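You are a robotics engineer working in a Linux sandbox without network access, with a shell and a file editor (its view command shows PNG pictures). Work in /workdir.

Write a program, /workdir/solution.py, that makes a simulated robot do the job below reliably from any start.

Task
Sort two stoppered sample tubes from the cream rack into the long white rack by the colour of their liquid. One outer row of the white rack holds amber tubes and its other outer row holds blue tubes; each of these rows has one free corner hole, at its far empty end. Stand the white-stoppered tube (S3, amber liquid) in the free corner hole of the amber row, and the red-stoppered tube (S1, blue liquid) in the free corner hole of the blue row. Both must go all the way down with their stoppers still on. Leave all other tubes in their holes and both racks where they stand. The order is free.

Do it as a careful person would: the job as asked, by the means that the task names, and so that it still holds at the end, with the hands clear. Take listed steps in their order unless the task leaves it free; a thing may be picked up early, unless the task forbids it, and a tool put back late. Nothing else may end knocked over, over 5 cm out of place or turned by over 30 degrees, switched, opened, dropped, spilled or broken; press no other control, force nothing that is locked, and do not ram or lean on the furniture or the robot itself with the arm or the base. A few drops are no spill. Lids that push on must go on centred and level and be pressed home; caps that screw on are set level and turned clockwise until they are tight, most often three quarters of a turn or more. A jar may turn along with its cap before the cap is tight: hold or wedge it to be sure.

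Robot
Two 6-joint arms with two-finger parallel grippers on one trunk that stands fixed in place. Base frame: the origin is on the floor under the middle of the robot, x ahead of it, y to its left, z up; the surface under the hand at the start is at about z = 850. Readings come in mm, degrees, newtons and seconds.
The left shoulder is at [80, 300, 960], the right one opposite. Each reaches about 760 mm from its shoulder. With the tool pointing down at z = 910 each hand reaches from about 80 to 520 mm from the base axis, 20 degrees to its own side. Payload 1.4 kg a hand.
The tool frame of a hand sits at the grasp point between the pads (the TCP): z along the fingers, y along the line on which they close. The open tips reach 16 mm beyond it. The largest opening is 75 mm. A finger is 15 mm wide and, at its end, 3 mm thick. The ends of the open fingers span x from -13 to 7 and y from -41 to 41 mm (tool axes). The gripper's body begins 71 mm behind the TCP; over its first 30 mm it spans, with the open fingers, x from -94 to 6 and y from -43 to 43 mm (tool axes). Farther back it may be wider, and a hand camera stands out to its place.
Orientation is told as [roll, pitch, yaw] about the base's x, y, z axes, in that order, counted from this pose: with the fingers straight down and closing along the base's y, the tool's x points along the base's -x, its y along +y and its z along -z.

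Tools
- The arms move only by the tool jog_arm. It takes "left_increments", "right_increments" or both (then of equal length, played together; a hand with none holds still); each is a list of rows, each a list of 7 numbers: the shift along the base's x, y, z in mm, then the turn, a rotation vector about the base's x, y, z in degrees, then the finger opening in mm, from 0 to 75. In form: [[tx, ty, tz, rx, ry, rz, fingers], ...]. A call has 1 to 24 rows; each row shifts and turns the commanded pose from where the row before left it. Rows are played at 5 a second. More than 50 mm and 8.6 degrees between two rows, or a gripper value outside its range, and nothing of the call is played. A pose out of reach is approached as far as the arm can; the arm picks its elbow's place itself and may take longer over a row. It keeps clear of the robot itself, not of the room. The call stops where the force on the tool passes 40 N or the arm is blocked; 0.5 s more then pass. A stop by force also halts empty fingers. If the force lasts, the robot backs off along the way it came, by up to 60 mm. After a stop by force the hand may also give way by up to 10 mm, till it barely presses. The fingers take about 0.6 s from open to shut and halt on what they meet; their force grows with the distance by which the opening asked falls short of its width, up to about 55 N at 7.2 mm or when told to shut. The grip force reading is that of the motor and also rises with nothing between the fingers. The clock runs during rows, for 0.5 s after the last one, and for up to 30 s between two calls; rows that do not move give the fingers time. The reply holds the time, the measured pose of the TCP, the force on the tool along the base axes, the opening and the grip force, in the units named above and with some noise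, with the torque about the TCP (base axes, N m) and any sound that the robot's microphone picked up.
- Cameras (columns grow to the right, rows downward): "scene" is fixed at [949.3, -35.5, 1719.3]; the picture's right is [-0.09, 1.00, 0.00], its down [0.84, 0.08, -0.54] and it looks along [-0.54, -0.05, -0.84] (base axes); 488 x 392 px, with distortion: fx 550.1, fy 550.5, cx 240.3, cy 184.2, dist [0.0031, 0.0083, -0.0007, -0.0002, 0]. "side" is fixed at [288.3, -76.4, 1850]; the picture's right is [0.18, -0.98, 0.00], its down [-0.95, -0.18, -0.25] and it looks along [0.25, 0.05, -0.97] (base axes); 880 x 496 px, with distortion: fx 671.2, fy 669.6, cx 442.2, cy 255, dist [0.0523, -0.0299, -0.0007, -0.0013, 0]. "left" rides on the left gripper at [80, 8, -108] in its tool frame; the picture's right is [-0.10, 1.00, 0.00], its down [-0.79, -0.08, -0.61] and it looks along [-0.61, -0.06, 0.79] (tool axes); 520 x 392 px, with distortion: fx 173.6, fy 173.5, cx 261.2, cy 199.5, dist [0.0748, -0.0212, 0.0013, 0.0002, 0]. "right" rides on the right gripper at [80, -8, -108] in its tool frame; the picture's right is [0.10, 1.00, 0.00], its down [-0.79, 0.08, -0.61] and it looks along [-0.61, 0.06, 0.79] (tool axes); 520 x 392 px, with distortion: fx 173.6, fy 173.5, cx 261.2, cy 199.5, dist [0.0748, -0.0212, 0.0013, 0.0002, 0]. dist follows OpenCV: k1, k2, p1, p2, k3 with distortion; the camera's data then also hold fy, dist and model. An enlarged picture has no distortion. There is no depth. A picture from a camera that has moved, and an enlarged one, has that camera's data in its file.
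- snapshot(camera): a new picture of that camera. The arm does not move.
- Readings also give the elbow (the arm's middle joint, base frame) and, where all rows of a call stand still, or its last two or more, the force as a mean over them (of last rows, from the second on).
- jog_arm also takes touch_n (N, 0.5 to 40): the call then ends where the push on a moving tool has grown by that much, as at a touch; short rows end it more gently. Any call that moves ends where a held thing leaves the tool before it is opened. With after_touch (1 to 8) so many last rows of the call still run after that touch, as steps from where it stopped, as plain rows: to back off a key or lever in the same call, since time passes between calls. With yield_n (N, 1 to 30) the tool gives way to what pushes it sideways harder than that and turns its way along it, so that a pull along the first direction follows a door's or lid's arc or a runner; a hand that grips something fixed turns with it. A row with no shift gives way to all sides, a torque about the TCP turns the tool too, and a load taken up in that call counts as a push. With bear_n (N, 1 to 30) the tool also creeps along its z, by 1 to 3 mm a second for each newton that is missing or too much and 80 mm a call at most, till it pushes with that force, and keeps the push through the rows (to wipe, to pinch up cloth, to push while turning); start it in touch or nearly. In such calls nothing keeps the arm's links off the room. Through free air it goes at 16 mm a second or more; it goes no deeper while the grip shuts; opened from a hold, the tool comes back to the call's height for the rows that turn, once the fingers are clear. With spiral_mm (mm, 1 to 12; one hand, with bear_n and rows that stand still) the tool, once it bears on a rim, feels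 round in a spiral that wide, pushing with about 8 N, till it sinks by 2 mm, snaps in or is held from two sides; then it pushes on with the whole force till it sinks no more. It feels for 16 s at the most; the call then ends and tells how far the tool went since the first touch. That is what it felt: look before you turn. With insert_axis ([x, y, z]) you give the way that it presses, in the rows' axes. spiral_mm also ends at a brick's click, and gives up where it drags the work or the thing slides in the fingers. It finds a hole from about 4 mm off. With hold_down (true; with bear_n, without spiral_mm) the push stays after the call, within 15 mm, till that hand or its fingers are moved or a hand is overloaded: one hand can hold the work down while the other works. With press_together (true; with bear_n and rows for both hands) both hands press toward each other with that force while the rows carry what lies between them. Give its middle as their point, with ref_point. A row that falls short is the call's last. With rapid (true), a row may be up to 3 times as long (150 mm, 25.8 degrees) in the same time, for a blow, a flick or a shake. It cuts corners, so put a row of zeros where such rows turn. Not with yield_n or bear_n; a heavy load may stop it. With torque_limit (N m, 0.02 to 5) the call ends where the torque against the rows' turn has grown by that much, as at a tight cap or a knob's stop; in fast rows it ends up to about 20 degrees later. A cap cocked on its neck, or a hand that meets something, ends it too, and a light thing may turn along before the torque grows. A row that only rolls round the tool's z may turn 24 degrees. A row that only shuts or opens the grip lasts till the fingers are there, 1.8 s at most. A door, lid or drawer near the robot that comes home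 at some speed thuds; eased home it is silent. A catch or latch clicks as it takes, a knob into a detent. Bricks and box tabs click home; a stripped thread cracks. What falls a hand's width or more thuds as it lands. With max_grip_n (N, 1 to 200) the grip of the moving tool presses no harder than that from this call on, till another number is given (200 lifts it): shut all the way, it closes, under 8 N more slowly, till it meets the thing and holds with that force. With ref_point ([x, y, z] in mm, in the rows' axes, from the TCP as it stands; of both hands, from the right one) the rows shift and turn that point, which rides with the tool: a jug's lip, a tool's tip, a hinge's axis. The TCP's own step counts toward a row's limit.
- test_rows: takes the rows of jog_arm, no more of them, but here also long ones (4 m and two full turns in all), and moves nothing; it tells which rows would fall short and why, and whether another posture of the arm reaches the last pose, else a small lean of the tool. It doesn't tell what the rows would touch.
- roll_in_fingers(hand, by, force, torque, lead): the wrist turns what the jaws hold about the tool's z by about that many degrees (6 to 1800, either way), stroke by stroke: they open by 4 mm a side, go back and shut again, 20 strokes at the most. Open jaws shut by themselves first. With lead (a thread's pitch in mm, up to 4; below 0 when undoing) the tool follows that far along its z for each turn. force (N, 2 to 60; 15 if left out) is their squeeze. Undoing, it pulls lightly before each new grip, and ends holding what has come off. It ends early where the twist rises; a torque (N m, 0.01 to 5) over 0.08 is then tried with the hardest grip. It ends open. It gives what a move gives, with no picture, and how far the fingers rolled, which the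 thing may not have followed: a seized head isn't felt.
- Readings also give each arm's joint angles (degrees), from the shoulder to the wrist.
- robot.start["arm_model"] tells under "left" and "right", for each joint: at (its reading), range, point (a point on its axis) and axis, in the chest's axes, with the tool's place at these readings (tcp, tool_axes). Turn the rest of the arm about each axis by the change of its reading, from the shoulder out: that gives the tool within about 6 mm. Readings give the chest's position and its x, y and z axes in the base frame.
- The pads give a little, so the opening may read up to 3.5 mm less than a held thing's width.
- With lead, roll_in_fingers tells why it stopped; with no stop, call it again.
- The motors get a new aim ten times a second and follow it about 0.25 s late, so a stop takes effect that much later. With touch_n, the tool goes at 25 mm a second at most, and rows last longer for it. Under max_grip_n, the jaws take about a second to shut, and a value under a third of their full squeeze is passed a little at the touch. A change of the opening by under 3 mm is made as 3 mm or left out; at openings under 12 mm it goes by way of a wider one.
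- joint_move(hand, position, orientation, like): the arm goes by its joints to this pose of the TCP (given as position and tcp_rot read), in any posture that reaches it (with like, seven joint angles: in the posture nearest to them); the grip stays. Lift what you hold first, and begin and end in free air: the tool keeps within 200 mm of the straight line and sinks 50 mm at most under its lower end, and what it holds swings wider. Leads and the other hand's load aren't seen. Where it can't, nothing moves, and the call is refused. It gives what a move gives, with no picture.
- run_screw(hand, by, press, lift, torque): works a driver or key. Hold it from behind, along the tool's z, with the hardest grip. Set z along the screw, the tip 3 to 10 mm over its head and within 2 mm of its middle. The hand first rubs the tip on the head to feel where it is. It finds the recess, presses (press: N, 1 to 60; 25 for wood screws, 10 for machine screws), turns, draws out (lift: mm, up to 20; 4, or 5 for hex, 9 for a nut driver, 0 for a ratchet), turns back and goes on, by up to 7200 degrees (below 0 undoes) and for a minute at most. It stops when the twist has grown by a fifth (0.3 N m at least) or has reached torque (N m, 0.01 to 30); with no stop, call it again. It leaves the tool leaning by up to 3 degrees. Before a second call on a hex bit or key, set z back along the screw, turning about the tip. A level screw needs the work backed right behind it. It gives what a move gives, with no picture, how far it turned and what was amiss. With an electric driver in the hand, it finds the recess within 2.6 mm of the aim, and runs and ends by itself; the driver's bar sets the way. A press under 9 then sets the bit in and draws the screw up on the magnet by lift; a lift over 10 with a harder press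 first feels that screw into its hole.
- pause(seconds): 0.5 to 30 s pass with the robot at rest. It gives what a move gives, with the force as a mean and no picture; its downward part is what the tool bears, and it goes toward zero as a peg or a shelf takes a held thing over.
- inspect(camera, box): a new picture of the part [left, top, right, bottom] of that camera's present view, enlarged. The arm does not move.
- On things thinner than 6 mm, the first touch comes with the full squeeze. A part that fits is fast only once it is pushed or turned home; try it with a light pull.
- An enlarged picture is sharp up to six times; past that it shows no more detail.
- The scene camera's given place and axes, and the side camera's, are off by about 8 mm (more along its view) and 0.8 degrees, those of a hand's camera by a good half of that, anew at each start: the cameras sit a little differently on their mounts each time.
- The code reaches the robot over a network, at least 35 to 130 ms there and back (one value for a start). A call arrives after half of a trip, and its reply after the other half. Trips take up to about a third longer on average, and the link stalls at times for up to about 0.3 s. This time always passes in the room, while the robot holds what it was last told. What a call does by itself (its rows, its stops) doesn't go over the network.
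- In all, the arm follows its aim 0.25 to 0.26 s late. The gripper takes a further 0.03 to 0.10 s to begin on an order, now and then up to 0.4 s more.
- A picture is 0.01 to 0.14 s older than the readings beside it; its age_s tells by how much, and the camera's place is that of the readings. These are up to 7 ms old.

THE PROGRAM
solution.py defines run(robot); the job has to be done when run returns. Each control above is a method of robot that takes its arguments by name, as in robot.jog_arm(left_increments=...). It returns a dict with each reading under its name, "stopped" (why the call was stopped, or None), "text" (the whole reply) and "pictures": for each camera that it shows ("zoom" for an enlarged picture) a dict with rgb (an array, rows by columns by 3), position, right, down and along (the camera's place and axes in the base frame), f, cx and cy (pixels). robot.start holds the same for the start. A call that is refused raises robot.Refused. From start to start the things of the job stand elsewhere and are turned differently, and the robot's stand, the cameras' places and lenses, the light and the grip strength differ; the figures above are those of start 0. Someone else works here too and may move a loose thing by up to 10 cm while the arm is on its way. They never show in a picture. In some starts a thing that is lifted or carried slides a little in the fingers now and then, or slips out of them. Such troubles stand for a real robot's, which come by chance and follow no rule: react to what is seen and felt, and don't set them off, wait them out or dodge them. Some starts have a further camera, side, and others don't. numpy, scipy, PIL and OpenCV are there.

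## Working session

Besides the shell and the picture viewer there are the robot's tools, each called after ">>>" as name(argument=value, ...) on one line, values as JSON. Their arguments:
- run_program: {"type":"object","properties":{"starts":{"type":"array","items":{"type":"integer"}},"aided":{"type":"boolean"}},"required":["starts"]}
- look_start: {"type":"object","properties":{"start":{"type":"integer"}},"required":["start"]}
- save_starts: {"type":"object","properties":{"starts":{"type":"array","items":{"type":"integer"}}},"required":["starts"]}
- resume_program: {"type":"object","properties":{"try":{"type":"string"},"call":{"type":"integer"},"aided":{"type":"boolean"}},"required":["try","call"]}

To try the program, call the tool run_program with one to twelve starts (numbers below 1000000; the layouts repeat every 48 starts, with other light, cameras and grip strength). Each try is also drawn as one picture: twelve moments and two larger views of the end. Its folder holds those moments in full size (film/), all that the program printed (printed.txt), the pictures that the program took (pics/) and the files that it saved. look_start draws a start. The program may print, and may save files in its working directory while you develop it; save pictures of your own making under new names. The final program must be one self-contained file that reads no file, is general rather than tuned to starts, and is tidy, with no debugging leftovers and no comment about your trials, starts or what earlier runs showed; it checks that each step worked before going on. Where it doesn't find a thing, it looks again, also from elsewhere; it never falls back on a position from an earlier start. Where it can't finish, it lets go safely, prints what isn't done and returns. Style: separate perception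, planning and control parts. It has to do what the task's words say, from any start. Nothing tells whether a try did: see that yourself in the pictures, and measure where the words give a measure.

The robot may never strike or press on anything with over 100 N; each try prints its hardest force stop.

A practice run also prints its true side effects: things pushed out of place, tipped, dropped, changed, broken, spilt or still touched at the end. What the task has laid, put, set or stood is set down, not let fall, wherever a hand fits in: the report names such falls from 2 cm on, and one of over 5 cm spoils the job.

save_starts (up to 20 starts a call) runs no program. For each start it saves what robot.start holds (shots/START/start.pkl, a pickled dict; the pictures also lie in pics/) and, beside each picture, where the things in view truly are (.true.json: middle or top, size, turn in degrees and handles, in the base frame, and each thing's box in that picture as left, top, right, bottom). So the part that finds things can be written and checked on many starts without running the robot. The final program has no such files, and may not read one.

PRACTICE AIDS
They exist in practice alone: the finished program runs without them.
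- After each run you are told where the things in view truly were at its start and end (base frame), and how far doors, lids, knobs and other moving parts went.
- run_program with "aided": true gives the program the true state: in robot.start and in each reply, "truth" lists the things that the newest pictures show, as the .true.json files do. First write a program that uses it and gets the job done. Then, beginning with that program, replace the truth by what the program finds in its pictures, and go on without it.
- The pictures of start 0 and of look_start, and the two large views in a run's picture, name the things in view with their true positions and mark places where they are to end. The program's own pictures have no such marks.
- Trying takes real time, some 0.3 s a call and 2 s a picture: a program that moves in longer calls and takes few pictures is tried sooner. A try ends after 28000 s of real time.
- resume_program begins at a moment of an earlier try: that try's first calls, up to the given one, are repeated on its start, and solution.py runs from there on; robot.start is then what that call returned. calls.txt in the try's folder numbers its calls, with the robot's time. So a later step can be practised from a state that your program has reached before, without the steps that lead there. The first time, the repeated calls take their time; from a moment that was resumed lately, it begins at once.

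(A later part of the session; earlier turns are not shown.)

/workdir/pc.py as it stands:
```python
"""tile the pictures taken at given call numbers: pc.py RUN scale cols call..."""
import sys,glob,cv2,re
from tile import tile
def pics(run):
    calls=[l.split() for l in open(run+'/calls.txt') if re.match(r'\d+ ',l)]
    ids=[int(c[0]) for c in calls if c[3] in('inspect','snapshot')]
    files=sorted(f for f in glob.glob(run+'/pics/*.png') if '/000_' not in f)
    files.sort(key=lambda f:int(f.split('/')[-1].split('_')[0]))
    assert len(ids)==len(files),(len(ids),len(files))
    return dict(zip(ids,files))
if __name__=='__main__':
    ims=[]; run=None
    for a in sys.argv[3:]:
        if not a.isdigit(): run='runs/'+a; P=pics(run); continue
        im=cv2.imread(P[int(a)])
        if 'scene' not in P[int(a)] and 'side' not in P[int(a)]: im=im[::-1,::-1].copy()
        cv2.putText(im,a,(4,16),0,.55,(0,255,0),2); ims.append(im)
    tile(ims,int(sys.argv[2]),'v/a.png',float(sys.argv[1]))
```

```bash
cd /workdir && cat src/b_models.py; sed -n 1,250p src/c_perception.py
```

```text
# ----------------------------------------------------------------------------- object models

TABLE_Z = 850.0
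TUBE_RADIUS, TUBE_LENGTH = 6.0, 100.0
STOPPER_RADIUS, STOPPER_HEIGHT = 7.0, 11.0
LEDGE = 5.6     # over its round bottom a tube's wall begins with a step, which can catch on a hole's rim
WALL_PLAY, BOTTOM_PLAY = 0.9, 1.45      # how far off a hole's middle the wall, and the bottom, can be in it
TUBE_ENDS = np.outer((-8, 118), UP)      # a little beyond a stoppered tube, in its own frame
FILL_HEIGHT = 80.0      # of the open tubes, which are clear above it
FINGER_EDGE, FINGER_REACH = 7.0, 16.0       # a fingertip's corner, along the tool's x and z
BLUE, AMBER, RED = range(3)
HANDS = ("left", "right")


def line_samples(a, b, spacing=4.0):
    """Points on a straight edge, each followed by the edge's direction."""
    a, b = np.array(a, float), np.array(b, float)
    count = max(2, round(np.linalg.norm(b - a) / spacing))
    points = a + np.outer((np.arange(count) + 0.5) / count, b - a)
    return np.c_[points, np.tile(unit(b - a), (count, 1))]


def ring_samples(x, y, z, radius, count=12):
    """Points on a level circle, each followed by its tangent."""
    angle = (np.arange(count) + 0.5) * 2 * np.pi / count
    cos, sin, zero = np.cos(angle), np.sin(angle), np.zeros(count)
    return np.c_[x + radius * cos, y + radius * sin, zero + z, -sin, cos, zero]


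class Rack:
    """A rack in its own frame: origin on the table under its middle, y along its rows."""

    def __init__(self, name, rows, columns, pitch, hole_radius, plates, shelves, half_width, ends, guide, seat):
        self.name, self.pitch = name, np.array(pitch)
        self.top, self.guide, self.seat = plates[0][1], guide, seat     # where a tube's bottom meets each plate
        grid = np.stack(np.meshgrid(np.arange(rows) - (rows - 1) / 2,
                                    np.arange(columns) - (columns - 1) / 2, indexing="ij"), -1)
        self.holes = grid * self.pitch
        inner, outer, end_width, end_height = ends
        self.size = np.array([end_width, outer, end_height])
        self.boxes, rims, outline = [], [], []
        for low, high in plates:
            rims += [ring_samples(x, y, high, hole_radius) for x, y in self.holes.reshape(-1, 2)]
        for low, high in plates + shelves:
            self.boxes.append(((-half_width, -inner, low), (half_width, inner, high)))
            for x, z in itertools.product((-half_width, half_width), (low, high)):
                outline.append(line_samples((x, 2 - inner, z), (x, inner - 2, z)))
        for side in (-1, 1):
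            near, far = sorted((side * inner, side * outer))
            self.boxes.append(((-end_width, near, 0), (end_width, far, end_height)))
            for y in (near, far):
                outline.append(line_samples((3 - end_width, y, end_height), (end_width - 3, y, end_height)))
                outline += [line_samples((x, y, 4), (x, y, end_height - 3)) for x in (-end_width, end_width)]
            outline.append(line_samples((3 - end_width, side * inner, self.top),
                                        (end_width - 3, side * inner, self.top)))
        self.edges = np.vstack(rims + outline)
        self.is_rim = np.arange(len(self.edges)) < sum(map(len, rims))
        self.corners = np.array(list(itertools.product(*zip(self.size * (-1, -1, 0), self.size))))
        self.blocks = [((0, 0), (end_width, inner), self.top)]      # (middle, half size, top) of its solid parts
        self.blocks += [((0, side * (inner + outer) / 2), (end_width, (outer - inner) / 2), end_height)
                        for side in (-1, 1)]
        self.tubes = {}     # hole: top of the tube that stands in it
        self.marks = np.zeros((0, 5))   # (x, y, z, colour, weight): where a colour should or shouldn't show

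    def hidden(self, points, eye, by_tubes=True):
        """Which points the rack's own parts hide from an eye (all in the rack's frame)."""
        ray = eye - points
        ray[np.abs(ray) < 1e-6] = 1e-6
        hidden = np.zeros(len(points), bool)
        for low, high in self.boxes:
            a, b = (np.add(low, 0.15) - points) / ray, (np.subtract(high, 0.15) - points) / ray
            enter, leave = np.minimum(a, b).max(1), np.maximum(a, b).min(1)
            hidden |= (enter < leave) & (leave > 0)
        for hole, top in self.tubes.items() if by_tubes else []:
            opaque = top if top > self.seat + TUBE_LENGTH else self.seat + FILL_HEIGHT
            hidden |= behind_tube(points, eye, hole, self.seat, opaque, TUBE_RADIUS + 0.4)
        return hidden


def behind_tube(points, eye, axis, low, high, radius):
    """Which points an upright cylinder hides from an eye."""
    ray, offset = eye - points, points[:, :2] - axis
    flat = (ray[:, :2] ** 2).sum(1) + 1e-9
    nearest = -(offset * ray[:, :2]).sum(1) / flat
    depth = radius ** 2 - ((offset + nearest[:, None] * ray[:, :2]) ** 2).sum(1)
    half = np.sqrt(np.maximum(depth, 0) / flat)
    a, b = (np.array([[low], [high]]) - points[:, 2]) / (ray[:, 2] + 1e-9)
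    enter = np.maximum(np.maximum(nearest - half, np.minimum(a, b)), 0)
    return (depth > 0) & (enter < np.minimum(nearest + half, np.maximum(a, b)))


def cream_rack():
    return Rack("cream", 2, 6, (26.0, 26.0), 6.8, plates=[(57.0, 60.0), (22.0, 25.0)], shelves=[(1.4, 4.4)],
                half_width=32.0, ends=(80.5, 84.0, 32.4, 61.7), guide=25.0, seat=5.0)


def white_rack(mirrored=False):
    """The white rack, amber tubes in its +x row; mirrored tells at which end they stand."""
    rack = Rack("white", 4, 15, (21.5, 15.13), 6.7, plates=[(91.5, 103.0), (57.5, 69.1)],
                shelves=[(26.6, 36.2), (3.0, 15.2)], half_width=41.8, ends=(117.7, 124.7, 42.0, 115.0),
                guide=69.1, seat=37.0)
    rack.blocks += [((0, side * 134), (24, 10), 111.0) for side in (-1, 1)]     # a handle, at either end
    marks, rack.goals = [], {}
    for colour, row, count in ((AMBER, rack.holes[-1, ::-1], 8), (BLUE, rack.holes[0], 7)):
        row = row * (1, -1 if mirrored else 1)
        rack.goals[colour] = tuple(row[-1])
        rack.tubes.update({(x, y): rack.seat + TUBE_LENGTH for x, y in row[:count]})
        for index, (x, y) in enumerate(row[:-1]):
            marks += [(x, y, z, colour, 1 if index < count else -1) for z in (45, 74, 81, 105, 109)]
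    rack.marks = np.array(marks, float)
    return rack


def tube_edges(eye):
    """The edges that a stoppered tube shows to an eye, in its own frame: z along it from its bottom."""
    front = unit(eye * (1, 1, 0))
    side = np.cross(UP, front)
    edges = []
    for radius, low, high, spacing in ((5.2, 8, 51, 2.5), (6.0, 6, 71, 5.0), (5.05, 95.5, 98.5, 1.0),
                                       (STOPPER_RADIUS, 101, 110, 1.5)):
        edges += [line_samples(x * side + low * UP, x * side + high * UP, spacing) for x in (-radius, radius)]
    for radius, z in ((5.2, 9.5), (5.2, 52.5), (6.05, 72.0), (6.05, 86.0), (4.1, 92.3), (6.7, 100.3), (6.5, 111.0)):
        ring = ring_samples(0, 0, z, radius, 28)
        far_side = (z > 110 and eye[2] > z) or (90 < z < 95 and eye[2] < z)
        edges.append(ring[ring[:, :3] @ front * (-1 if far_side else 1) > 0.6 * radius])
    down = np.cross(side, unit(eye - TUBE_RADIUS * UP))
    angle = np.linspace(-1.2, 1.2, 13)[:, None]
    for radius in (TUBE_RADIUS, 5.15):
        edges.append(np.c_[TUBE_RADIUS * UP + radius * (np.cos(angle) * down + np.sin(angle) * side),
                           np.cos(angle) * side - np.sin(angle) * down])
    return np.vstack(edges)


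def liquid_marks(eye):
    """Points (x, y, z, weight) where the liquid's colour should, or shouldn't, show to an eye."""
    front = unit(eye * (1, 1, 0))
    side = np.cross(UP, front)
    marks = [(*(x * side + z * UP), weight) for z in range(18, 48, 3)
             for x, weight in ((-7, -1), (-4, 1), (0, 1), (4, 1), (7, -1))]
    marks += [(*(5 * front + x * side + z * UP), weight) for x in (-2, 0, 2)
              for z, weight in ((6, -1), (8, -1), (16, 1), (48, 1), (50, 1), (62, -1))]
    return np.array(marks)


def finger_size(z):
    """A finger's thickness, and the x of its back, at a place along the tool's z."""
    return np.interp(-z, (-16, 8, 45, 71), (3, 8, 27, 30)), 0.93 * z - 21


def behind_fingers(points, eye, opening):
    """Which points the fingers hide from an eye (all in the tool's frame)."""
    x, y, z = np.moveaxis(points[:, None] + np.arange(1.0, 50.0)[:, None] * unit(eye - points)[:, None], -1, 0)
    thickness, back = finger_size(z)
    depth = np.abs(y) - opening / 2
    return ((z < FINGER_REACH) & (x > back) & (x < FINGER_EDGE) & (depth > 0.5) & (depth < thickness)).any(1)


def gripper_points(opening, camera_y):
    """Points (tool frame) on those sides of the gripper that come near things, each with a margin to keep."""
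    points = []
    for z, side in itertools.product(np.arange(FINGER_REACH, -72, -4), (-1, 1)):
        thickness, back = finger_size(z)
        points += [(FINGER_EDGE, side * (opening / 2 + y), z, 0) for y in np.linspace(0, thickness, 5)]
        points += [(x, side * (opening / 2 + thickness), z, 0) for x in np.arange(0, back, -6)[:6]]
    points += [(x, y, z, 2) for x, y in [(7, y) for y in range(-45, 46, 6)] + [(-10, -45), (-10, 45)]
               for z in range(-71, -102, -6)]
    points += [(x, camera_y * x / 85, -120, 9) for x in range(0, 80, 6)]
    points += [(x, camera_y + y, z, 5) for x, y, z in itertools.product((72, 86, 100), (-11, 0, 11), (-107, -120, -133))]
    return np.array(points, float)


# ----------------------------------------------------------------------------- perception

# least scores of a rack: found anywhere on the table, searched for near by, expected, and followed
SURE_FIT, GOOD_FIT, FAIR_FIT, WEAK_FIT = 0.65, 0.6, 0.45, 0.25


def ramp(value, low, high):
    return np.clip((value - low) / (high - low), 0, 1)


def sample(image, pixels):
    """Values of an image at any array of (u, v) places; zero outside it."""
    flat = np.asarray(pixels, np.float32).reshape(-1, 2)
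    padded = np.zeros((-(-max(len(flat), 1) // 1024) * 1024, 2), np.float32)
    padded[:len(flat)] = np.clip(flat, -1e4, 1e4)
    values = cv2.remap(image, padded.reshape(-1, 1024, 2), None, cv2.INTER_LINEAR)
    return values.reshape((-1,) + image.shape[2:])[:len(flat)].reshape(pixels.shape[:-1] + image.shape[2:])


def log_gradients(rgb, blur):
    image = np.log(cv2.GaussianBlur(rgb.astype(np.float32), (0, 0), blur) + 25)
    return [cv2.Sobel(image, cv2.CV_32F, dx, 1 - dx) * (blur / 8) for dx in (1, 0)]


def orientation_field(gx, gy):
    """Edge direction as (cos 2a, sin 2a), of length near one on any clear edge, dark or light."""
    xx, yy, xy = (gx * gx).sum(-1), (gy * gy).sum(-1), (gx * gy).sum(-1)
    return np.dstack([xx - yy, 2 * xy]) / (xx + yy + 0.018 ** 2)[..., None]


class View:
    """One picture without distortion, with the pose that its camera is said to have."""

    def __init__(self, picture):
        self.rgb = np.ascontiguousarray(picture["rgb"])
        self.size = np.array(self.rgb.shape[1::-1])
        self.f = float(picture["f"])
        self.centre = np.array([picture["cx"], picture["cy"]], float)
        self.pose = frame(np.c_[picture["right"], picture["down"], picture["along"]], picture["position"])
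        if "dist" in picture:
            matrix = np.array([[self.f, 0, self.centre[0]], [0, picture["fy"], self.centre[1]], [0, 0, 1]])
            wanted = matrix.copy()
            wanted[1, 1] = self.f
            self.rgb = cv2.undistort(self.rgb, matrix, np.array(picture["dist"], float), None, wanted)
        self.gx, self.gy = log_gradients(self.rgb, 0.9)
        self.field = orientation_field(self.gx, self.gy)
        red, green, blue = np.moveaxis(np.log(cv2.GaussianBlur(self.rgb.astype(np.float32), (0, 0), 0.7) + 12), -1, 0)
        red -= np.clip(np.median(red - green), -0.2, 0.2)       # most things in view are grey: this is the cast
        blue -= np.clip(np.median(blue - green), -0.05, 0.1)
        self.colours = np.dstack([
            ramp(blue - np.maximum(red, green), 0.15, 0.45),
            ramp(red - green, 0.22, 0.38) * ramp(green - blue, 0.12, 0.3),
            ramp(red - green, 0.5, 0.8) * ramp(green - blue, 0.4, 0.2)])

    def pixels(self, points):
        """Where points, given in the camera's frame, lie in the picture."""
        return self.centre + self.f * points[..., :2] / np.maximum(points[..., 2:], 1e-3)

    def inside(self, pixels, margin=3):
        return ((pixels >= margin) & (pixels <= self.size - 1 - margin)).all(-1)

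    def outline(self, pose, edges):
        """Pixels and unit normals of edge samples of a thing with this pose in the camera's frame."""
        points = apply(pose, edges[:, :3])
        pixels = self.pixels(points)
        along = unit(self.pixels(points + 0.1 * edges[:, 3:] @ pose[:3, :3].T) - pixels)
        return pixels, along[:, ::-1] * (-1, 1)

    def nearest_edges(self, pixels, normals, reach):
        """For each pixel, how far along its normal the best edge lies, and that edge's clearness (0 to 1)."""
        steps = np.linspace(-reach - 0.7, reach + 0.7, 2 * int(np.ceil(reach * 1.4)) + 3)
        places = pixels[:, None] + steps[:, None] * normals[:, None]
        gx, gy = sample(self.gx, places), sample(self.gy, places)
        nx, ny = normals[:, None, :1], normals[:, None, 1:]
        across = np.linalg.norm(gx * nx + gy * ny, axis=-1)
        along = np.linalg.norm(gx * ny - gy * nx, axis=-1)
        middle = across[:, 1:-1]
        peak = (middle >= across[:, :-2]) & (middle > across[:, 2:]) & (middle > 2 * along[:, 1:-1])
        clearness = peak * middle ** 2 / (middle ** 2 + 0.015 ** 2)
        best = (clearness * np.exp(-1.2 * (steps[1:-1] / reach) ** 2)).argmax(1)
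        rows = np.arange(len(pixels))
        a, b, c = (across[rows, best + i] for i in range(3))
        fraction = np.clip(0.5 * (a - c) / np.minimum(a - 2 * b + c, -1e-9), -0.5, 0.5)
        return steps[best + 1] + fraction * (steps[1] - steps[0]), clearness[rows, best] * self.inside(pixels)


def doubled(normals):
    return np.stack([normals[..., 0] ** 2 - normals[..., 1] ** 2, 2 * normals[..., 0] * normals[..., 1]], -1)


class RackFit:
    """Fits a rack to one picture. Its poses take rack points into the camera's frame."""

    def __init__(self, view, rack, pose):
        self.view, self.rack = view, rack
        eye = inverse(pose)[:3, 3]
        pixels = view.pixels(apply(pose, rack.edges[:, :3]))
        margin = -0.15 * view.size[0]
        shown = ~rack.hidden(rack.edges[:, :3], eye) & view.inside(pixels, margin)
        shown &= ~rack.is_rim | (unit(eye - rack.edges[:, :3])[:, 2] > 0.12)    # rims seen edge-on run together
        self.edges, self.is_rim = rack.edges[shown], rack.is_rim[shown]
        facing = rack.marks[:, :3] + 5.5 * unit((eye - rack.marks[:, :3]) * (1, 1, 0))
        self.marks = np.c_[facing, rack.marks[:, 3:]][~rack.hidden(facing, eye, by_tubes=False)]
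        self.middle = self.edges[:, :3].mean(0) if len(self.edges) else np.zeros(3)
        self.scale = view.f / max(apply(pose, self.middle)[2], 50)      # pixels per mm

    def colour_score(self, colours, pixels):
        """How well the colours at the marks' pixels (last but one axis) agree with the marks."""
        weights = self.marks[:, 4]
        values = sample(colours, pixels)[..., np.arange(len(weights)), self.marks[:, 3].astype(int)]
        return values @ weights / max((weights > 0).sum(), 1)

    def score(self, pose):
        """Share of the edges that are found where this pose puts them, and the colours' agreement."""
        pixels, normals = self.view.outline(pose, self.edges)
        inside = self.view.inside(pixels)
        agreement = (sample(self.view.field, pixels) * doubled(normals)).sum(1) * inside
        edges = agreement.sum() / max(inside.sum(), 0.6 * len(inside), 60)
        return edges + 0.25 * self.colour_score(self.view.colours, self.view.pixels(apply(pose, self.marks[:, :3])))

    def refine(self, pose, reaches, spread=(15.0, 0.06), every=1):
        """Pulls the model's edges onto the picture's; spread (mm, rad) is how far the pose may be off."""
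        view, edges = self.view, self.edges[::every]
        trust = np.where(self.is_rim[::every], 1.0, 0.5)
        prior = np.diag(np.repeat(1 / np.square(spread), 3))
        moved = np.zeros(6)
        for reach in reaches:
            reach = max(reach * self.scale, 1.5)
            pixels, normals = view.outline(pose, edges)
            gaps, clearness = view.nearest_edges(pixels, normals, reach)
            points, centre = apply(pose, edges[:, :3]), apply(pose, self.middle)
            depth = np.maximum(points[:, 2:], 1.0)
            slope = np.c_[normals, -(normals * points[:, :2] / depth).sum(1)] * view.f / depth
            jacobian = np.c_[slope, np.cross(points - centre, slope)]
            step = np.zeros(6)
            for width in (reach / 1.5, reach / 3, reach / 4):
                weights = trust * clearness / (1 + ((gaps - jacobian @ step) / width) ** 2) / (3 * reach) ** 2 * 4
                information = jacobian.T @ (jacobian * weights[:, None]) + prior
                step = np.linalg.solve(information, jacobian.T @ (weights * gaps) - prior @ moved)
            pose, moved = nudge(step, centre) @ pose, moved + step
        return pose

    def guesses(self, pose, swing, count):
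        """The likeliest poses if the camera is turned by up to swing and stands a little elsewhere."""
        view, edges = self.view, self.edges[::max(1, len(self.edges) // 260)]
        field = cv2.GaussianBlur(view.field, (0, 0), max(1.1 * self.scale, 0.8))
        colours = cv2.GaussianBlur(view.colours, (0, 0), max(2.0 * self.scale, 0.8))
        centre = apply(pose, self.middle)
        sight = unit(centre)
        side = unit(np.cross(sight, (0, 1, 0)))
        axes = np.array([side, np.cross(sight, side), sight])
        half = int(np.ceil(swing * np.linalg.norm(centre) / 2.2))
        grid = np.stack(np.meshgrid(*[np.linspace(-swing, swing, 2 * half + 1)] * 2), -1)
        pans = Rotation.from_rotvec(grid.reshape(-1, 2) @ axes[:2]).as_matrix().astype(np.float32)
        variants = [np.zeros(4)]
        if swing > 0.04:
            variants += [np.array(v) for v in itertools.product((-.04, .04), (-.04, .04), (-.04, 0, .04), (-.03, .03))]
        found = []
        for variant in variants:
            start = nudge(np.r_[variant[3] * centre, variant[:3] @ axes], centre) @ pose
            wanted = doubled(view.outline(start, edges)[1]).astype(np.float32)
            points = apply(start, np.r_[edges[:, :3], self.marks[:, :3]]).astype(np.float32)
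            pixels = view.pixels(points @ pans.transpose(0, 2, 1))
            scores = sample(field, pixels[:, :len(edges)]).reshape(len(pans), -1) @ wanted.ravel() / len(edges)
            scores = (scores + 0.15 * self.colour_score(colours, pixels[:, len(edges):])).reshape(grid.shape[:2])
            peaks = np.flatnonzero(scores == ndimage.maximum_filter(scores, 3))
            found += [(scores.flat[i], frame(pans[i].astype(float)) @ start)
                      for i in peaks[np.argsort(-scores.flat[peaks])[:3]]]
        return [pose for _, pose in sorted(found, key=lambda entry: -entry[0])[:count]]


def fit_rack(view, rack, pose, swing):
    """The rack's pose in the camera's frame, near the given one, and the score of that fit."""
    fit = RackFit(view, rack, pose)
    if len(fit.edges) < 60:
        return pose, 0.0
    starts = fit.guesses(pose, swing, 10 if swing > 0.04 else 3)
    every = max(1, len(fit.edges) // 500)
    best = max((fit.refine(start, (3, 3, 2, 2, 1.2), every=every) for start in starts), key=fit.score)
    fit = RackFit(view, rack, best)
    while True:
        shifts = [(0, side * rack.pitch[1], 0) for side in (-1, 1)] + [(side * rack.pitch[0], 0, 0) for side in (-1, 1)]
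        rival = max((fit.refine(best @ frame(None, shift), (2, 1.2), every=every) for shift in shifts), key=fit.score)
        if fit.score(rival) < fit.score(best) + 0.005:
            break
        best = rival
    fit = RackFit(view, rack, best)
    best = fit.refine(best, (2, 1.5, 1.0, 0.8, 0.6))
    return best, fit.score(best)


def follow_rack(view, rack, pose):
    """As fit_rack, for a pose that is known to a millimetre or two."""
    fit = RackFit(view, rack, pose)
    if len(fit.edges) < 60:
        return pose, 0.0
    pose = fit.refine(pose, (3, 2, 2, 1.2, 1.0, 0.8, 0.6), spread=(0.4, 0.002))
    return pose, fit.score(pose)


def standing(pose):
    """The nearest pose of a thing that stands level on the table."""
    yaw = np.arctan2(pose[1, 0] - pose[0, 1], pose[0, 0] + pose[1, 1])
    return frame(turn(yaw * UP), (*pose[:2, 3], TABLE_Z))


def same_way_round(place, other):
    """A rack's place, with its two ends taken for each other if that agrees better with another place."""
    return place if place[:3, 0] @ other[:3, 0] > 0 else place @ frame(turn(np.pi * UP))


def scan_table(view, rack, count, area=((200, -520), (1000, 680)), cell=2.0):
    """Likely places of a rack anywhere on the table: matches its top plate in a view from above."""
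    x, y = (np.arange(low, high, cell) for low, high in zip(*area))
    plane = np.stack(np.broadcast_arrays(x[None], y[:, None], TABLE_Z + rack.top), -1)
    pixels = view.pixels(apply(inverse(view.pose), plane))
    field = orientation_field(*log_gradients(sample(view.rgb, pixels), 0.6))
    field *= ndimage.binary_erosion(view.inside(pixels), iterations=2)[..., None]
    spectrum = fft.fft2(field[..., 0] + 1j * field[..., 1])
    edges = rack.edges[np.abs(rack.edges[:, 2] - rack.top) < 0.01]
    best, best_yaw = np.full(field.shape[:2], -1.0), np.zeros(field.shape[:2])
    for yaw in np.arange(0, np.pi, 1.6 * cell / rack.size[1]):
        spin = turn(yaw * UP)[:2, :2]
        columns, rows = np.rint(edges[:, :2] @ spin.T / cell).astype(int).T
        template = np.zeros(field.shape[:2], np.complex64)
        np.add.at(template, (rows, columns), -((edges[:, 3:5] @ spin.T) @ (1, 1j)) ** 2)
        match = fft.ifft2(spectrum * np.conj(fft.fft2(template))).real / len(edges)
        best_yaw[match > best] = yaw
        best = np.maximum(best, match)
    peaks = np.argwhere(best == ndimage.maximum_filter(best, 25))
    peaks = peaks[np.argsort(-best[tuple(peaks.T)])[:count]]
    return [frame(turn(best_yaw[row, column] * UP), (x[column], y[row], TABLE_Z)) for row, column in peaks]


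def find_mount(view, mount, opening):
    """The camera's pose on the tool, from where the two dark fingertips show; None if they don't."""
    tips = np.array([[FINGER_EDGE, side * (opening / 2 + 1.8), FINGER_REACH] for side in (-1, 1)])
    grey = cv2.GaussianBlur(view.rgb.max(2), (0, 0), 1.0)
    dark = cv2.threshold(grey, 0, 1, cv2.THRESH_BINARY_INV + cv2.THRESH_OTSU)[1]
    labels = cv2.connectedComponents(dark)[1]
    found = []
    for tip in tips:
        face = tip - list(itertools.product((0, 8, 16), (-4, 0, 4), (20, 26, 32)))
        columns, rows = np.clip(view.pixels(apply(inverse(mount), face)), 0, view.size - 1).astype(int).T
        votes = np.bincount(labels[rows, columns], minlength=2)[1:]
        if not votes.any():
            return None
        finger = np.argwhere(labels == votes.argmax() + 1)[:, ::-1]
```

```bash
cd /workdir && cat tile.py; ls runs/064_start3731/pics | grep -v json | sed -n 1,40p | tr '\n' ' '
```

```text
import cv2,sys,numpy as np
def tile(ims,n,out,scale=1):
    ims=[cv2.imread(i) if isinstance(i,str) else i for i in ims]
    if scale!=1: ims=[cv2.resize(i,None,fx=scale,fy=scale,interpolation=cv2.INTER_AREA if scale<1 else cv2.INTER_CUBIC) for i in ims]
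    H=max(i.shape[0] for i in ims);W=max(i.shape[1] for i in ims)
    ims=[np.pad(i,((0,H-i.shape[0]+2),(0,W-i.shape[1]+2),(0,0))) for i in ims]
    while len(ims)%n: ims.append(ims[0]*0)
    cv2.imwrite(out,np.vstack([np.hstack(ims[i:i+n]) for i in range(0,len(ims),n)]))
if __name__=='__main__': tile(sys.argv[4:],int(sys.argv[2]),sys.argv[1],float(sys.argv[3]))
000_left.png 000_right.png 000_scene.png 000_side.png 004_zoom.png 008_zoom.png 012_side.png 014_zoom.png 015_side.png 016_zoom.png 021_right.png 022_zoom.png 030_left.png 031_zoom.png 034_left.png 035_zoom.png 042_right.png 043_zoom.png 045_zoom.png 048_zoom.png 050_zoom.png 052_zoom.png 054_zoom.png 057_zoom.png 059_zoom.png 061_zoom.png 065_zoom.png 069_zoom.png 072_zoom.png 076_zoom.png 080_zoom.png 082_zoom.png 084_zoom.png 087_zoom.png 089_zoom.png 091_zoom.png 093_zoom.png 096_zoom.png 098_zoom.png 099_zoom.png 
```

```bash
cd /workdir && P=runs/064_start3731/pics; python3 tile.py v/a.png 3 1 $P/104_right.png $P/105_zoom.png $P/112_zoom.png $P/114_zoom.png $P/115_right.png $P/116_zoom.png; python3 -c "
import cv2;print(cv2.imread('v/a.png').shape)"
```

```text
(788, 1566, 3)
```

View /workdir/v/a.png

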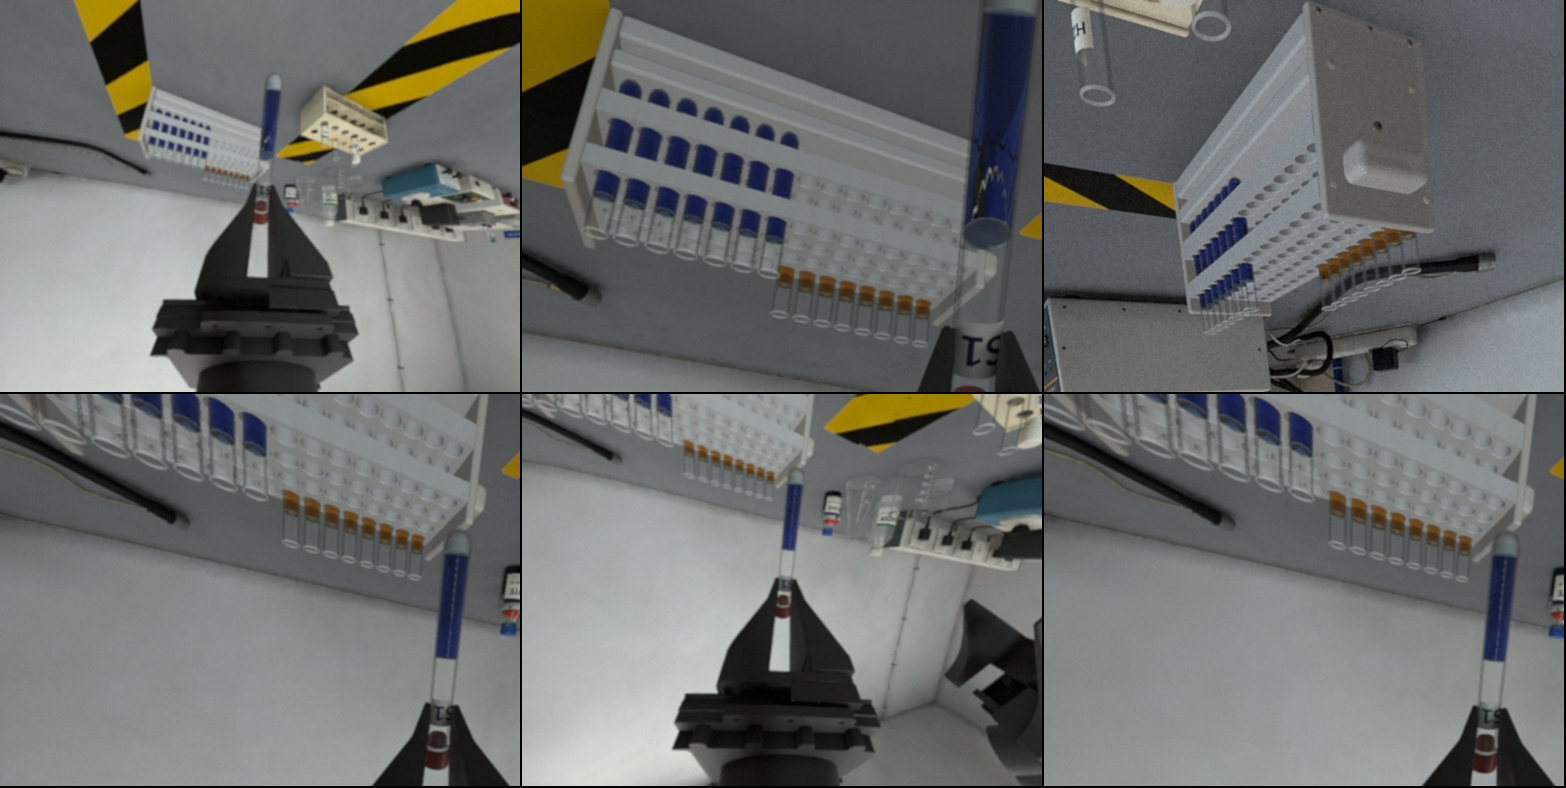

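```bash
cd /workdir && cat runs/064_start3731/pics/114_zoom.json; echo; cat t50.py | head -40; sed -n 250,438p src/c_perception.py
```

```text
{"position": [498.7, -136.1, 1082.1], "right": [-0.41, 0.9041, -0.1202], "down": [-0.1819, 0.048, 0.9822], "along": [0.8937, 0.4245, 0.1448], "f": 283.1, "cx": 437.6, "cy": 334.6, "age_s": 0.026}
from t14 import *
import re
def follow(view,rack,pose,spread):
    def cov(pts,eye): return rack.is_rim&(np.abs(unit(eye-pts)[:,2])<.12)
    f=RackFit(view,rack,pose,cov); p=f.refine(pose,(3,2,2,1.2,1,.8,.6),spread); return p,f.score(p),len(f.edges)
for run in ('041_start4','041_start3','041_start8'):
    P=pics('runs/'+run); L=open(f'runs/{run}/log.txt').read()
    M=[int(c) for c in re.findall(r'\[(\d+)\] M ',L)]
    groups=[[M[0]]]
    for c in M[1:]:
        if c-groups[-1][-1]>12: groups.append([])
        groups[-1].append(c)
    for gi,G in enumerate(groups[:2]):
        W=[m for m in re.finditer(rf'\[(\d+)\] (\w) white .*place \[(.*?)\] tilt \[(.*?)\]',L) if int(m.group(1))<=G[0]]
        white=white_rack(); col=(BLUE,AMBER)[gi]
        if gi: white.tubes[white.goals[BLUE]]=148
        H=np.r_[white.goals[col],120]
        for name,m,off in (('watch',W[-1],-1),('ownsight',W[-2],0),('owntrack',W[-2],-2)):
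            place,tilt=[np.array(m.group(i).split(),float) for i in (3,4)]
            S=[load(P[c+off]) for c in G[:28]]
            v=S[0] if off!=-1 else load(P[int(m.group(1))])
            v0=load(P[G[0]-2]) if off!=-1 else v
            cam=frame(turn(np.radians(tilt))@v0.pose[:3,:3],v0.pose[:3,3])
            p0,sc=max((fit_rack(v0,white,inverse(cam)@frame(turn(np.radians(a)*UP),place),0.15) for a in (0,)),key=lambda f:f[1])
            Wd=v0.pose@p0; W0=Wd; out=[]
            for v in S:
                p,s,n=follow(v,white,inverse(v.pose)@Wd,(.4,.002)); Wn=v.pose@p
                d=apply(Wn,H)-apply(Wd,H); los=unit((apply(Wd,H)-v.pose[:3,3])*(1,1,0)); t=apply(Wn,H)-apply(W0,H)
                out.append((d@los,d@np.cross(UP,los),d[2],s,n,t@los,t@np.cross(UP,los),t[2])); Wd=Wn
            o=np.array(out)
            print(run[4:],gi,name,round(sc,2),'rms',np.round(np.sqrt((o[1:,:3]**2).mean(0)),2).tolist(),'score',round(o[:,3].mean(),2),round(o[:,3].min(),2),'n',int(o[:,4].min()),'total',o[-1,5:])
        finger = np.argwhere(labels == votes.argmax() + 1)[:, ::-1]
        end, stem = view.pixels(apply(inverse(mount), [tip, tip - (0, 0, 10)]))
        height = finger @ unit(end - stem)
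        found.append(finger[height > height.max() - 2.5].mean(0))

    def misses(origin):
        return (view.pixels(apply(inverse(frame(mount[:3, :3], origin)), tips)) - found).ravel()

    fit = optimize.least_squares(misses, mount[:3, 3])
    if np.abs(fit.fun).max() > 0.008 * view.f or np.linalg.norm(fit.x - mount[:3, 3]) > 35:
        return None
    return frame(mount[:3, :3], fit.x)


class TubeFit:
    """Fits a stoppered tube to several pictures.

    Each sight is a view with its camera's pose; all poses are in one frame. The spread tells how far the
    tube may be off along and about the axes of the pivot, a pose in that frame.
    """

    def __init__(self, sights, colour, pose, pivot, spread, hidden=None):
        self.colour, self.start, self.pivot, self.spread = colour, pose, pivot, np.asarray(spread, float)
        self.sights = []
        for view, camera in sights:
            eye = apply(inverse(pose), camera[:3, 3])
            edges, marks = tube_edges(eye), liquid_marks(eye)
            if hidden is not None:
                edges, marks = (part[~hidden(apply(pose, part[:, :3]), camera[:3, 3])] for part in (edges, marks))
            self.sights.append((view, inverse(camera), edges, marks, view.f / np.linalg.norm(eye - 50 * UP)))

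    def pose(self, step):
        pose = self.pivot @ nudge(step) @ inverse(self.pivot) @ self.start
        return frame(pose[:3, :3], pose[:3, 3])

    def scores(self, steps, sights, blur=0.0):
        """How well edges and colour agree with the sights after each of these steps (blur in mm)."""
        spins = Rotation.from_rotvec(steps[:, 3:]).as_matrix().astype(np.float32)
        local = inverse(self.pivot) @ self.start
        edge_sum, edge_count, colour_sum, colour_count = 0.0, 0.0, 0.0, 0.0
        for view, to_camera, edges, marks, scale in sights:
            field, colours = view.field, np.ascontiguousarray(view.colours[..., self.colour])
            if blur:
                field, colours = (cv2.GaussianBlur(image, (0, 0), blur * scale) for image in (field, colours))
                field *= np.sqrt(max(blur * scale, 1))
            points = apply(local, np.r_[edges[:, :3], marks[:, :3]]) @ spins.transpose(0, 2, 1) + steps[:, None, :3]
            pixels = view.pixels(apply(to_camera @ self.pivot, points))
            inside = view.inside(pixels)
            wanted = doubled(view.outline(to_camera @ self.start, edges)[1])
            edge_sum += ((sample(field, pixels[:, :len(edges)]) * wanted).sum(-1) * inside[:, :len(edges)]).sum(1)
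            colour_sum += sample(colours, pixels[:, len(edges):]) @ marks[:, 3]
            edge_count += inside[:, :len(edges)].sum(1).mean()
            colour_count += (inside[:, len(edges):] @ (marks[:, 3] > 0).astype(float)).mean()
        return edge_sum / max(edge_count, 30), colour_sum / max(colour_count, 15)

    def merit(self, steps, blur=0.0):
        edges, colour = self.scores(steps, self.sights, blur)
        return edges + 0.4 * colour - 0.004 * ((steps / self.spread) ** 2).sum(1)

    def refine(self, step, reaches):
        """Pulls the tube's edges onto those of the pictures."""
        prior = np.diag(1 / self.spread ** 2)
        for reach in reaches:
            pose, rows, gaps, trust = self.pose(step), [], [], []
            for view, to_camera, edges, _, scale in self.sights:
                pixels, normals = view.outline(to_camera @ pose, edges)
                gap, clearness = view.nearest_edges(pixels, normals, max(reach * scale, 1.0))
                points = apply(to_camera @ pose, edges[:, :3])
                slope = np.c_[normals, -(normals * points[:, :2] / points[:, 2:]).sum(1)] * view.f / points[:, 2:]
                slope = slope @ (to_camera @ self.pivot)[:3, :3] / scale
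                arms = apply(inverse(self.pivot) @ pose, edges[:, :3]) - step[:3]
                rows.append(np.c_[slope, np.cross(arms, slope)])
                gaps.append(gap / scale)
                trust.append(clearness / (0.3 ** 2 + (1.5 / scale) ** 2 + reach ** 2))
            jacobian, gaps, trust = np.vstack(rows), np.concatenate(gaps), np.concatenate(trust)
            change = np.zeros(6)
            for width in (reach, reach / 1.5, reach / 2):
                weights = trust / (1 + ((gaps - jacobian @ change) / width) ** 2)
                information = jacobian.T @ (jacobian * weights[:, None]) + prior
                change = np.linalg.solve(information, jacobian.T @ (weights * gaps) - prior @ step)
            step = step + change
        return step

    def best(self):
        """The tube's pose, the score of its edges in each sight, and that of its colour."""
        dice = np.random.default_rng(0)
        steps, spread = np.zeros((1, 6)), self.spread
        for blur, kept in ((1.6, 30), (1.0, 20), (0.6, 12), (0.4, 6)):
            steps = np.r_[steps, steps[dice.integers(len(steps), size=900)] + dice.normal(size=(900, 6)) * spread]
            steps = steps[np.argsort(-self.merit(steps, blur))[:kept]]
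            spread = np.minimum(self.spread, blur * np.repeat([0.9, 0.016], 3))
        steps = np.array([self.refine(step, (1.0, 0.7, 0.5, 0.4, 0.3)) for step in (np.zeros(6), *steps)])
        step = steps[None, self.merit(steps).argmax()]
        edges = [self.scores(step, [sight])[0][0] for sight in self.sights]
        return self.pose(step[0]), edges, self.scores(step, self.sights)[1][0]


def hole_evidence(view, rack, pose, hole):
    """How much a hole seems to hold a tube, a stopper, and each colour (all about 0 to 1)."""
    foot = np.r_[hole, rack.seat]
    eye = inverse(pose)[:3, 3]
    tube = pose @ frame(None, foot)
    side = np.cross(UP, unit((eye - foot) * (1, 1, 0)))
    glass = [line_samples(x * side + 62 * UP, x * side + 98 * UP, 3.0) for x in (-5.7, 5.7)]
    glass += [ring_samples(0, 0, TUBE_LENGTH, 5.8, 20)]
    stopper = tube_edges(eye - foot)
    leans = [frame(turn((a, b, 0))) for a, b in itertools.product(np.linspace(-0.027, 0.027, 7), repeat=2)]
    shapes = []
    for edges in (np.vstack(glass), stopper[stopper[:, 2] > 92]):
        outlines = (view.outline(tube @ lean, edges) for lean in leans)
        shapes.append(max((sample(view.field, pixels) * doubled(normals)).sum(1).mean() for pixels, normals in outlines))
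    liquid = foot + [x * side + z * UP for x in (-3, 0, 3) for z in range(12, 52, 3)]
    liquid = liquid[~rack.hidden(liquid, eye, by_tubes=False)]
    head = foot + [x * side + z * UP for x in (-3, 0, 3) for z in (103, 106, 109)]
    blue, amber, _ = sample(view.colours, view.pixels(apply(pose, liquid))).sum(0) / max(len(liquid), 6)
    return *shapes, blue, amber, sample(view.colours, view.pixels(apply(pose, head)))[:, RED].mean()


def read_rack(sights, rack):
    """The holes that hold a tube, and of those the hole of each sample that is seen, by its liquid's colour.

    Each sight is a view and the rack's pose in it; a tube behind an empty hole misleads only one of them.
    """
    holes = [tuple(hole) for hole in rack.holes.reshape(-1, 2)]
    evidence = np.array([[hole_evidence(view, rack, pose, hole) for hole in holes] for view, pose in sights])
    glass, stopper, blue, amber, red = evidence.mean(0).T
    glass = (glass + evidence[..., 0].min(0)) / 2
    likeness = {BLUE: stopper + 0.5 * red + 0.3 * blue, AMBER: stopper - 0.5 * red + 0.3 * amber}
    samples = {colour: holes[scores.argmax()] for colour, scores in likeness.items()
               if scores.max() > 0.5 and (red[scores.argmax()] > 0.4) == (colour == BLUE)}
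    return [hole for hole, score in zip(holes, glass) if score > 0.29 or hole in samples.values()], samples


def find_standing(sight, rack, hole, colour, hidden):
    """The pose of a stoppered tube in a hole, on its seat or caught on the guide plate; None if none shows there."""
    starts = [frame(None, (*hole, height)) for height in (rack.seat, rack.guide - LEDGE)]
    spread = (0.6, 0.6, 3.0, 0.022, 0.022, 0.001)
    tube, edges, _ = max((TubeFit([sight], colour, start, start, spread, hidden).best() for start in starts),
                         key=lambda fit: fit[1])
    return tube if edges[0] > 0.42 else None


class HoleCentre:
    """Where a hole's middle is felt to be, against where it is seen, from the places that a tube takes in it."""

    def __init__(self, likeliest=(0, 0)):
        self.grid = np.stack(np.meshgrid(*[np.arange(-2.5, 2.55, 0.1)] * 2, indexing="ij"), -1)
        self.belief = np.exp(-0.5 * ((self.grid - likeliest) ** 2).sum(-1) / 0.6 ** 2)

    def note(self, place, nearest, farthest):
        """Takes in that the middle lies within this range of distances from a place."""
        distance = np.linalg.norm(self.grid - place, axis=-1)
        self.belief *= 0.05 + np.exp(-0.5 * ((distance - np.clip(distance, nearest, farthest)) / 0.3) ** 2)
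        self.belief /= self.belief.max()

    def aim(self):
        return self.grid.reshape(-1, 2)[ndimage.gaussian_filter(self.belief, 4.0).argmax()]


def enlarge(robot, camera, lens, points, margin=8.0):
    """An enlarged picture of points that are given in the camera's frame; lens is any whole view of that camera."""
    pixels = np.clip(lens.pixels(points), 0, lens.size)
    low, high = pixels.min(0) - margin, pixels.max(0) + margin
    half = lens.size / 2 * np.clip(((high - low) / lens.size).max(), 1 / 6, 1)
    middle = np.clip((low + high) / 2, half, lens.size - half)
    box = [*map(float, middle - half), *map(float, middle + half)]
    return View(robot.inspect(camera=camera, box=box)["pictures"]["zoom"])


def best_model(view, models, pose, swing):
    """Fits each model of a rack, either way round if there are several: the best score, its model and its pose."""
    ways = [pose @ frame(turn(half_turns * np.pi * UP)) for half_turns in range(len(models))]
    fits = [(rack, *fit_rack(view, rack, way, swing)) for rack, way in itertools.product(models, ways)]
    rack, pose, score = max(fits, key=lambda fit: fit[2])
    return score, rack, pose


def find_rack(robot, cameras, models):
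    """The place on the table of the rack that one of these models fits; None if these cameras don't show it."""
    for camera in cameras:
        whole = View(robot.snapshot(camera=camera)["pictures"][camera])
        for guess in scan_table(whole, models[0], 3):
            guess = inverse(whole.pose) @ guess
            view = enlarge(robot, camera, whole, apply(guess, models[0].corners))
            swing = 0.05 if camera in HANDS else min(12.0 / np.linalg.norm(guess[:3, 3]), 0.04)
            score, _, pose = best_model(view, models, guess, swing)
            if score > SURE_FIT:
                return standing(whole.pose @ pose)
    return None
```

```bash
cd /workdir && cat t14.py | head -30; cat dev.py | head -20; ls runs | tail -40 | tr '\n' ' '; du -sh runs
```

```text
from dev import *
from pc import pics
import collections,sys
def load(f):
    d=json.load(open(f[:-4]+'.json')); d['rgb']=cv2.imread(f)[:,:,::-1]; return View(d)
if __name__=='__main__':
  white=white_rack(); P=pics('runs/020_start2')
  for calls,place,tilt in (([39,44,46,48,50,52,56,60,64,70,76,82,88,138,140,322,327,329,394],(618.4,-3.3,857.2),(2.1,2.4,0)),([421,426,428,430,434,438,442,452,462,470,476,482,499],(606.9,-3.4,860.3),(2.1,4.2,0))):
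    acc=collections.defaultdict(list)
    for c in calls:
        v=load(P[c]); cam=frame(turn(np.radians(tilt))@v.pose[:3,:3],v.pose[:3,3])
        pose,sc=fit_rack(v,white,inverse(cam)@frame(None,place),0.12)
        if sc<0.7: print(c,'bad',sc); continue
        eye=inverse(pose)[:3,3]
        for i in range(4):
            for j in range(15):
                x,y=white.holes[i,j]; E=ring_samples(x,y,103,6.5,40); E=E[~white.hidden(E[:,:3],eye)]
                if len(E)<36: continue
                px,n=v.outline(pose,E)
                if not v.inside(px).all(): continue
                scale=v.f/apply(pose,(x,y,103))[2]
                if scale<1.3: continue
                g,cl=v.nearest_edges(px,n,1.5*scale)
                J=np.stack([((v.pixels(apply(pose,E[:,:3]+d))-px)*n).sum(1) for d in (np.array([1.,0,0]),np.array([0,1.,0]),(E[:,:3]-(x,y,103))/6.5)],1)
                w=cl.copy(); s=np.zeros(3)
                for _ in range(5):
                    s=np.linalg.solve(J.T@(J*w[:,None])+1e-2*np.eye(3),J.T@(w*g)); w=cl/(1+((g-J@s)/.7)**2)
                if cl.mean()>.5: acc[i,j].append(s)
    print('----')
    for j in range(15):
import glob,pickle,json,time,os
for _f in sorted(glob.glob('/workdir/src/[a-z]_*.py')): exec(compile(open(_f).read(),_f,'exec'))
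from tile import tile
np.set_printoptions(precision=1,suppress=True,linewidth=170)
def draw(view,T,P,up=2,col=(0,0,255),im=None):
    if im is None: im=cv2.resize(view.rgb[:,:,::-1],None,fx=up,fy=up,interpolation=cv2.INTER_CUBIC)
    for u in (view.pixels(apply(T,P[:,:3]))+.5)*up-.5:
        if np.abs(u).max()<5000: cv2.circle(im,tuple((u*16).astype(int).tolist()),12,col,-1,cv2.LINE_AA,4)
    return im
def truth(s):
    for c in ('scene','side','left','right'):
        for t in json.load(open(f'/workdir/shots/{s%48}/pics/000_{c}.true.json'))['things']:
            if t['name']=='cream tube rack':
                p=np.array(t['centre']); p[2]=850; return {'cream':p,'white':p+[164.3,-240,0]}
058_start38 058_start39 058_start4 058_start5 058_start6 058_start7 059_start16 059_start23 059_start3 059_start37 059_start38 059_start5 060_start16 060_start23 060_start3 060_start31 060_start38 060_start4 060_start8 060_start9 061_start16 061_start2 061_start20 061_start31 061_start5 061_start9 062_start5 063_start5 064_start149 064_start16011 064_start196827 064_start24039 064_start267 064_start30757 064_start3413 064_start3731 064_start421 064_start432037 064_start43205 064_start607 12G	runs
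```

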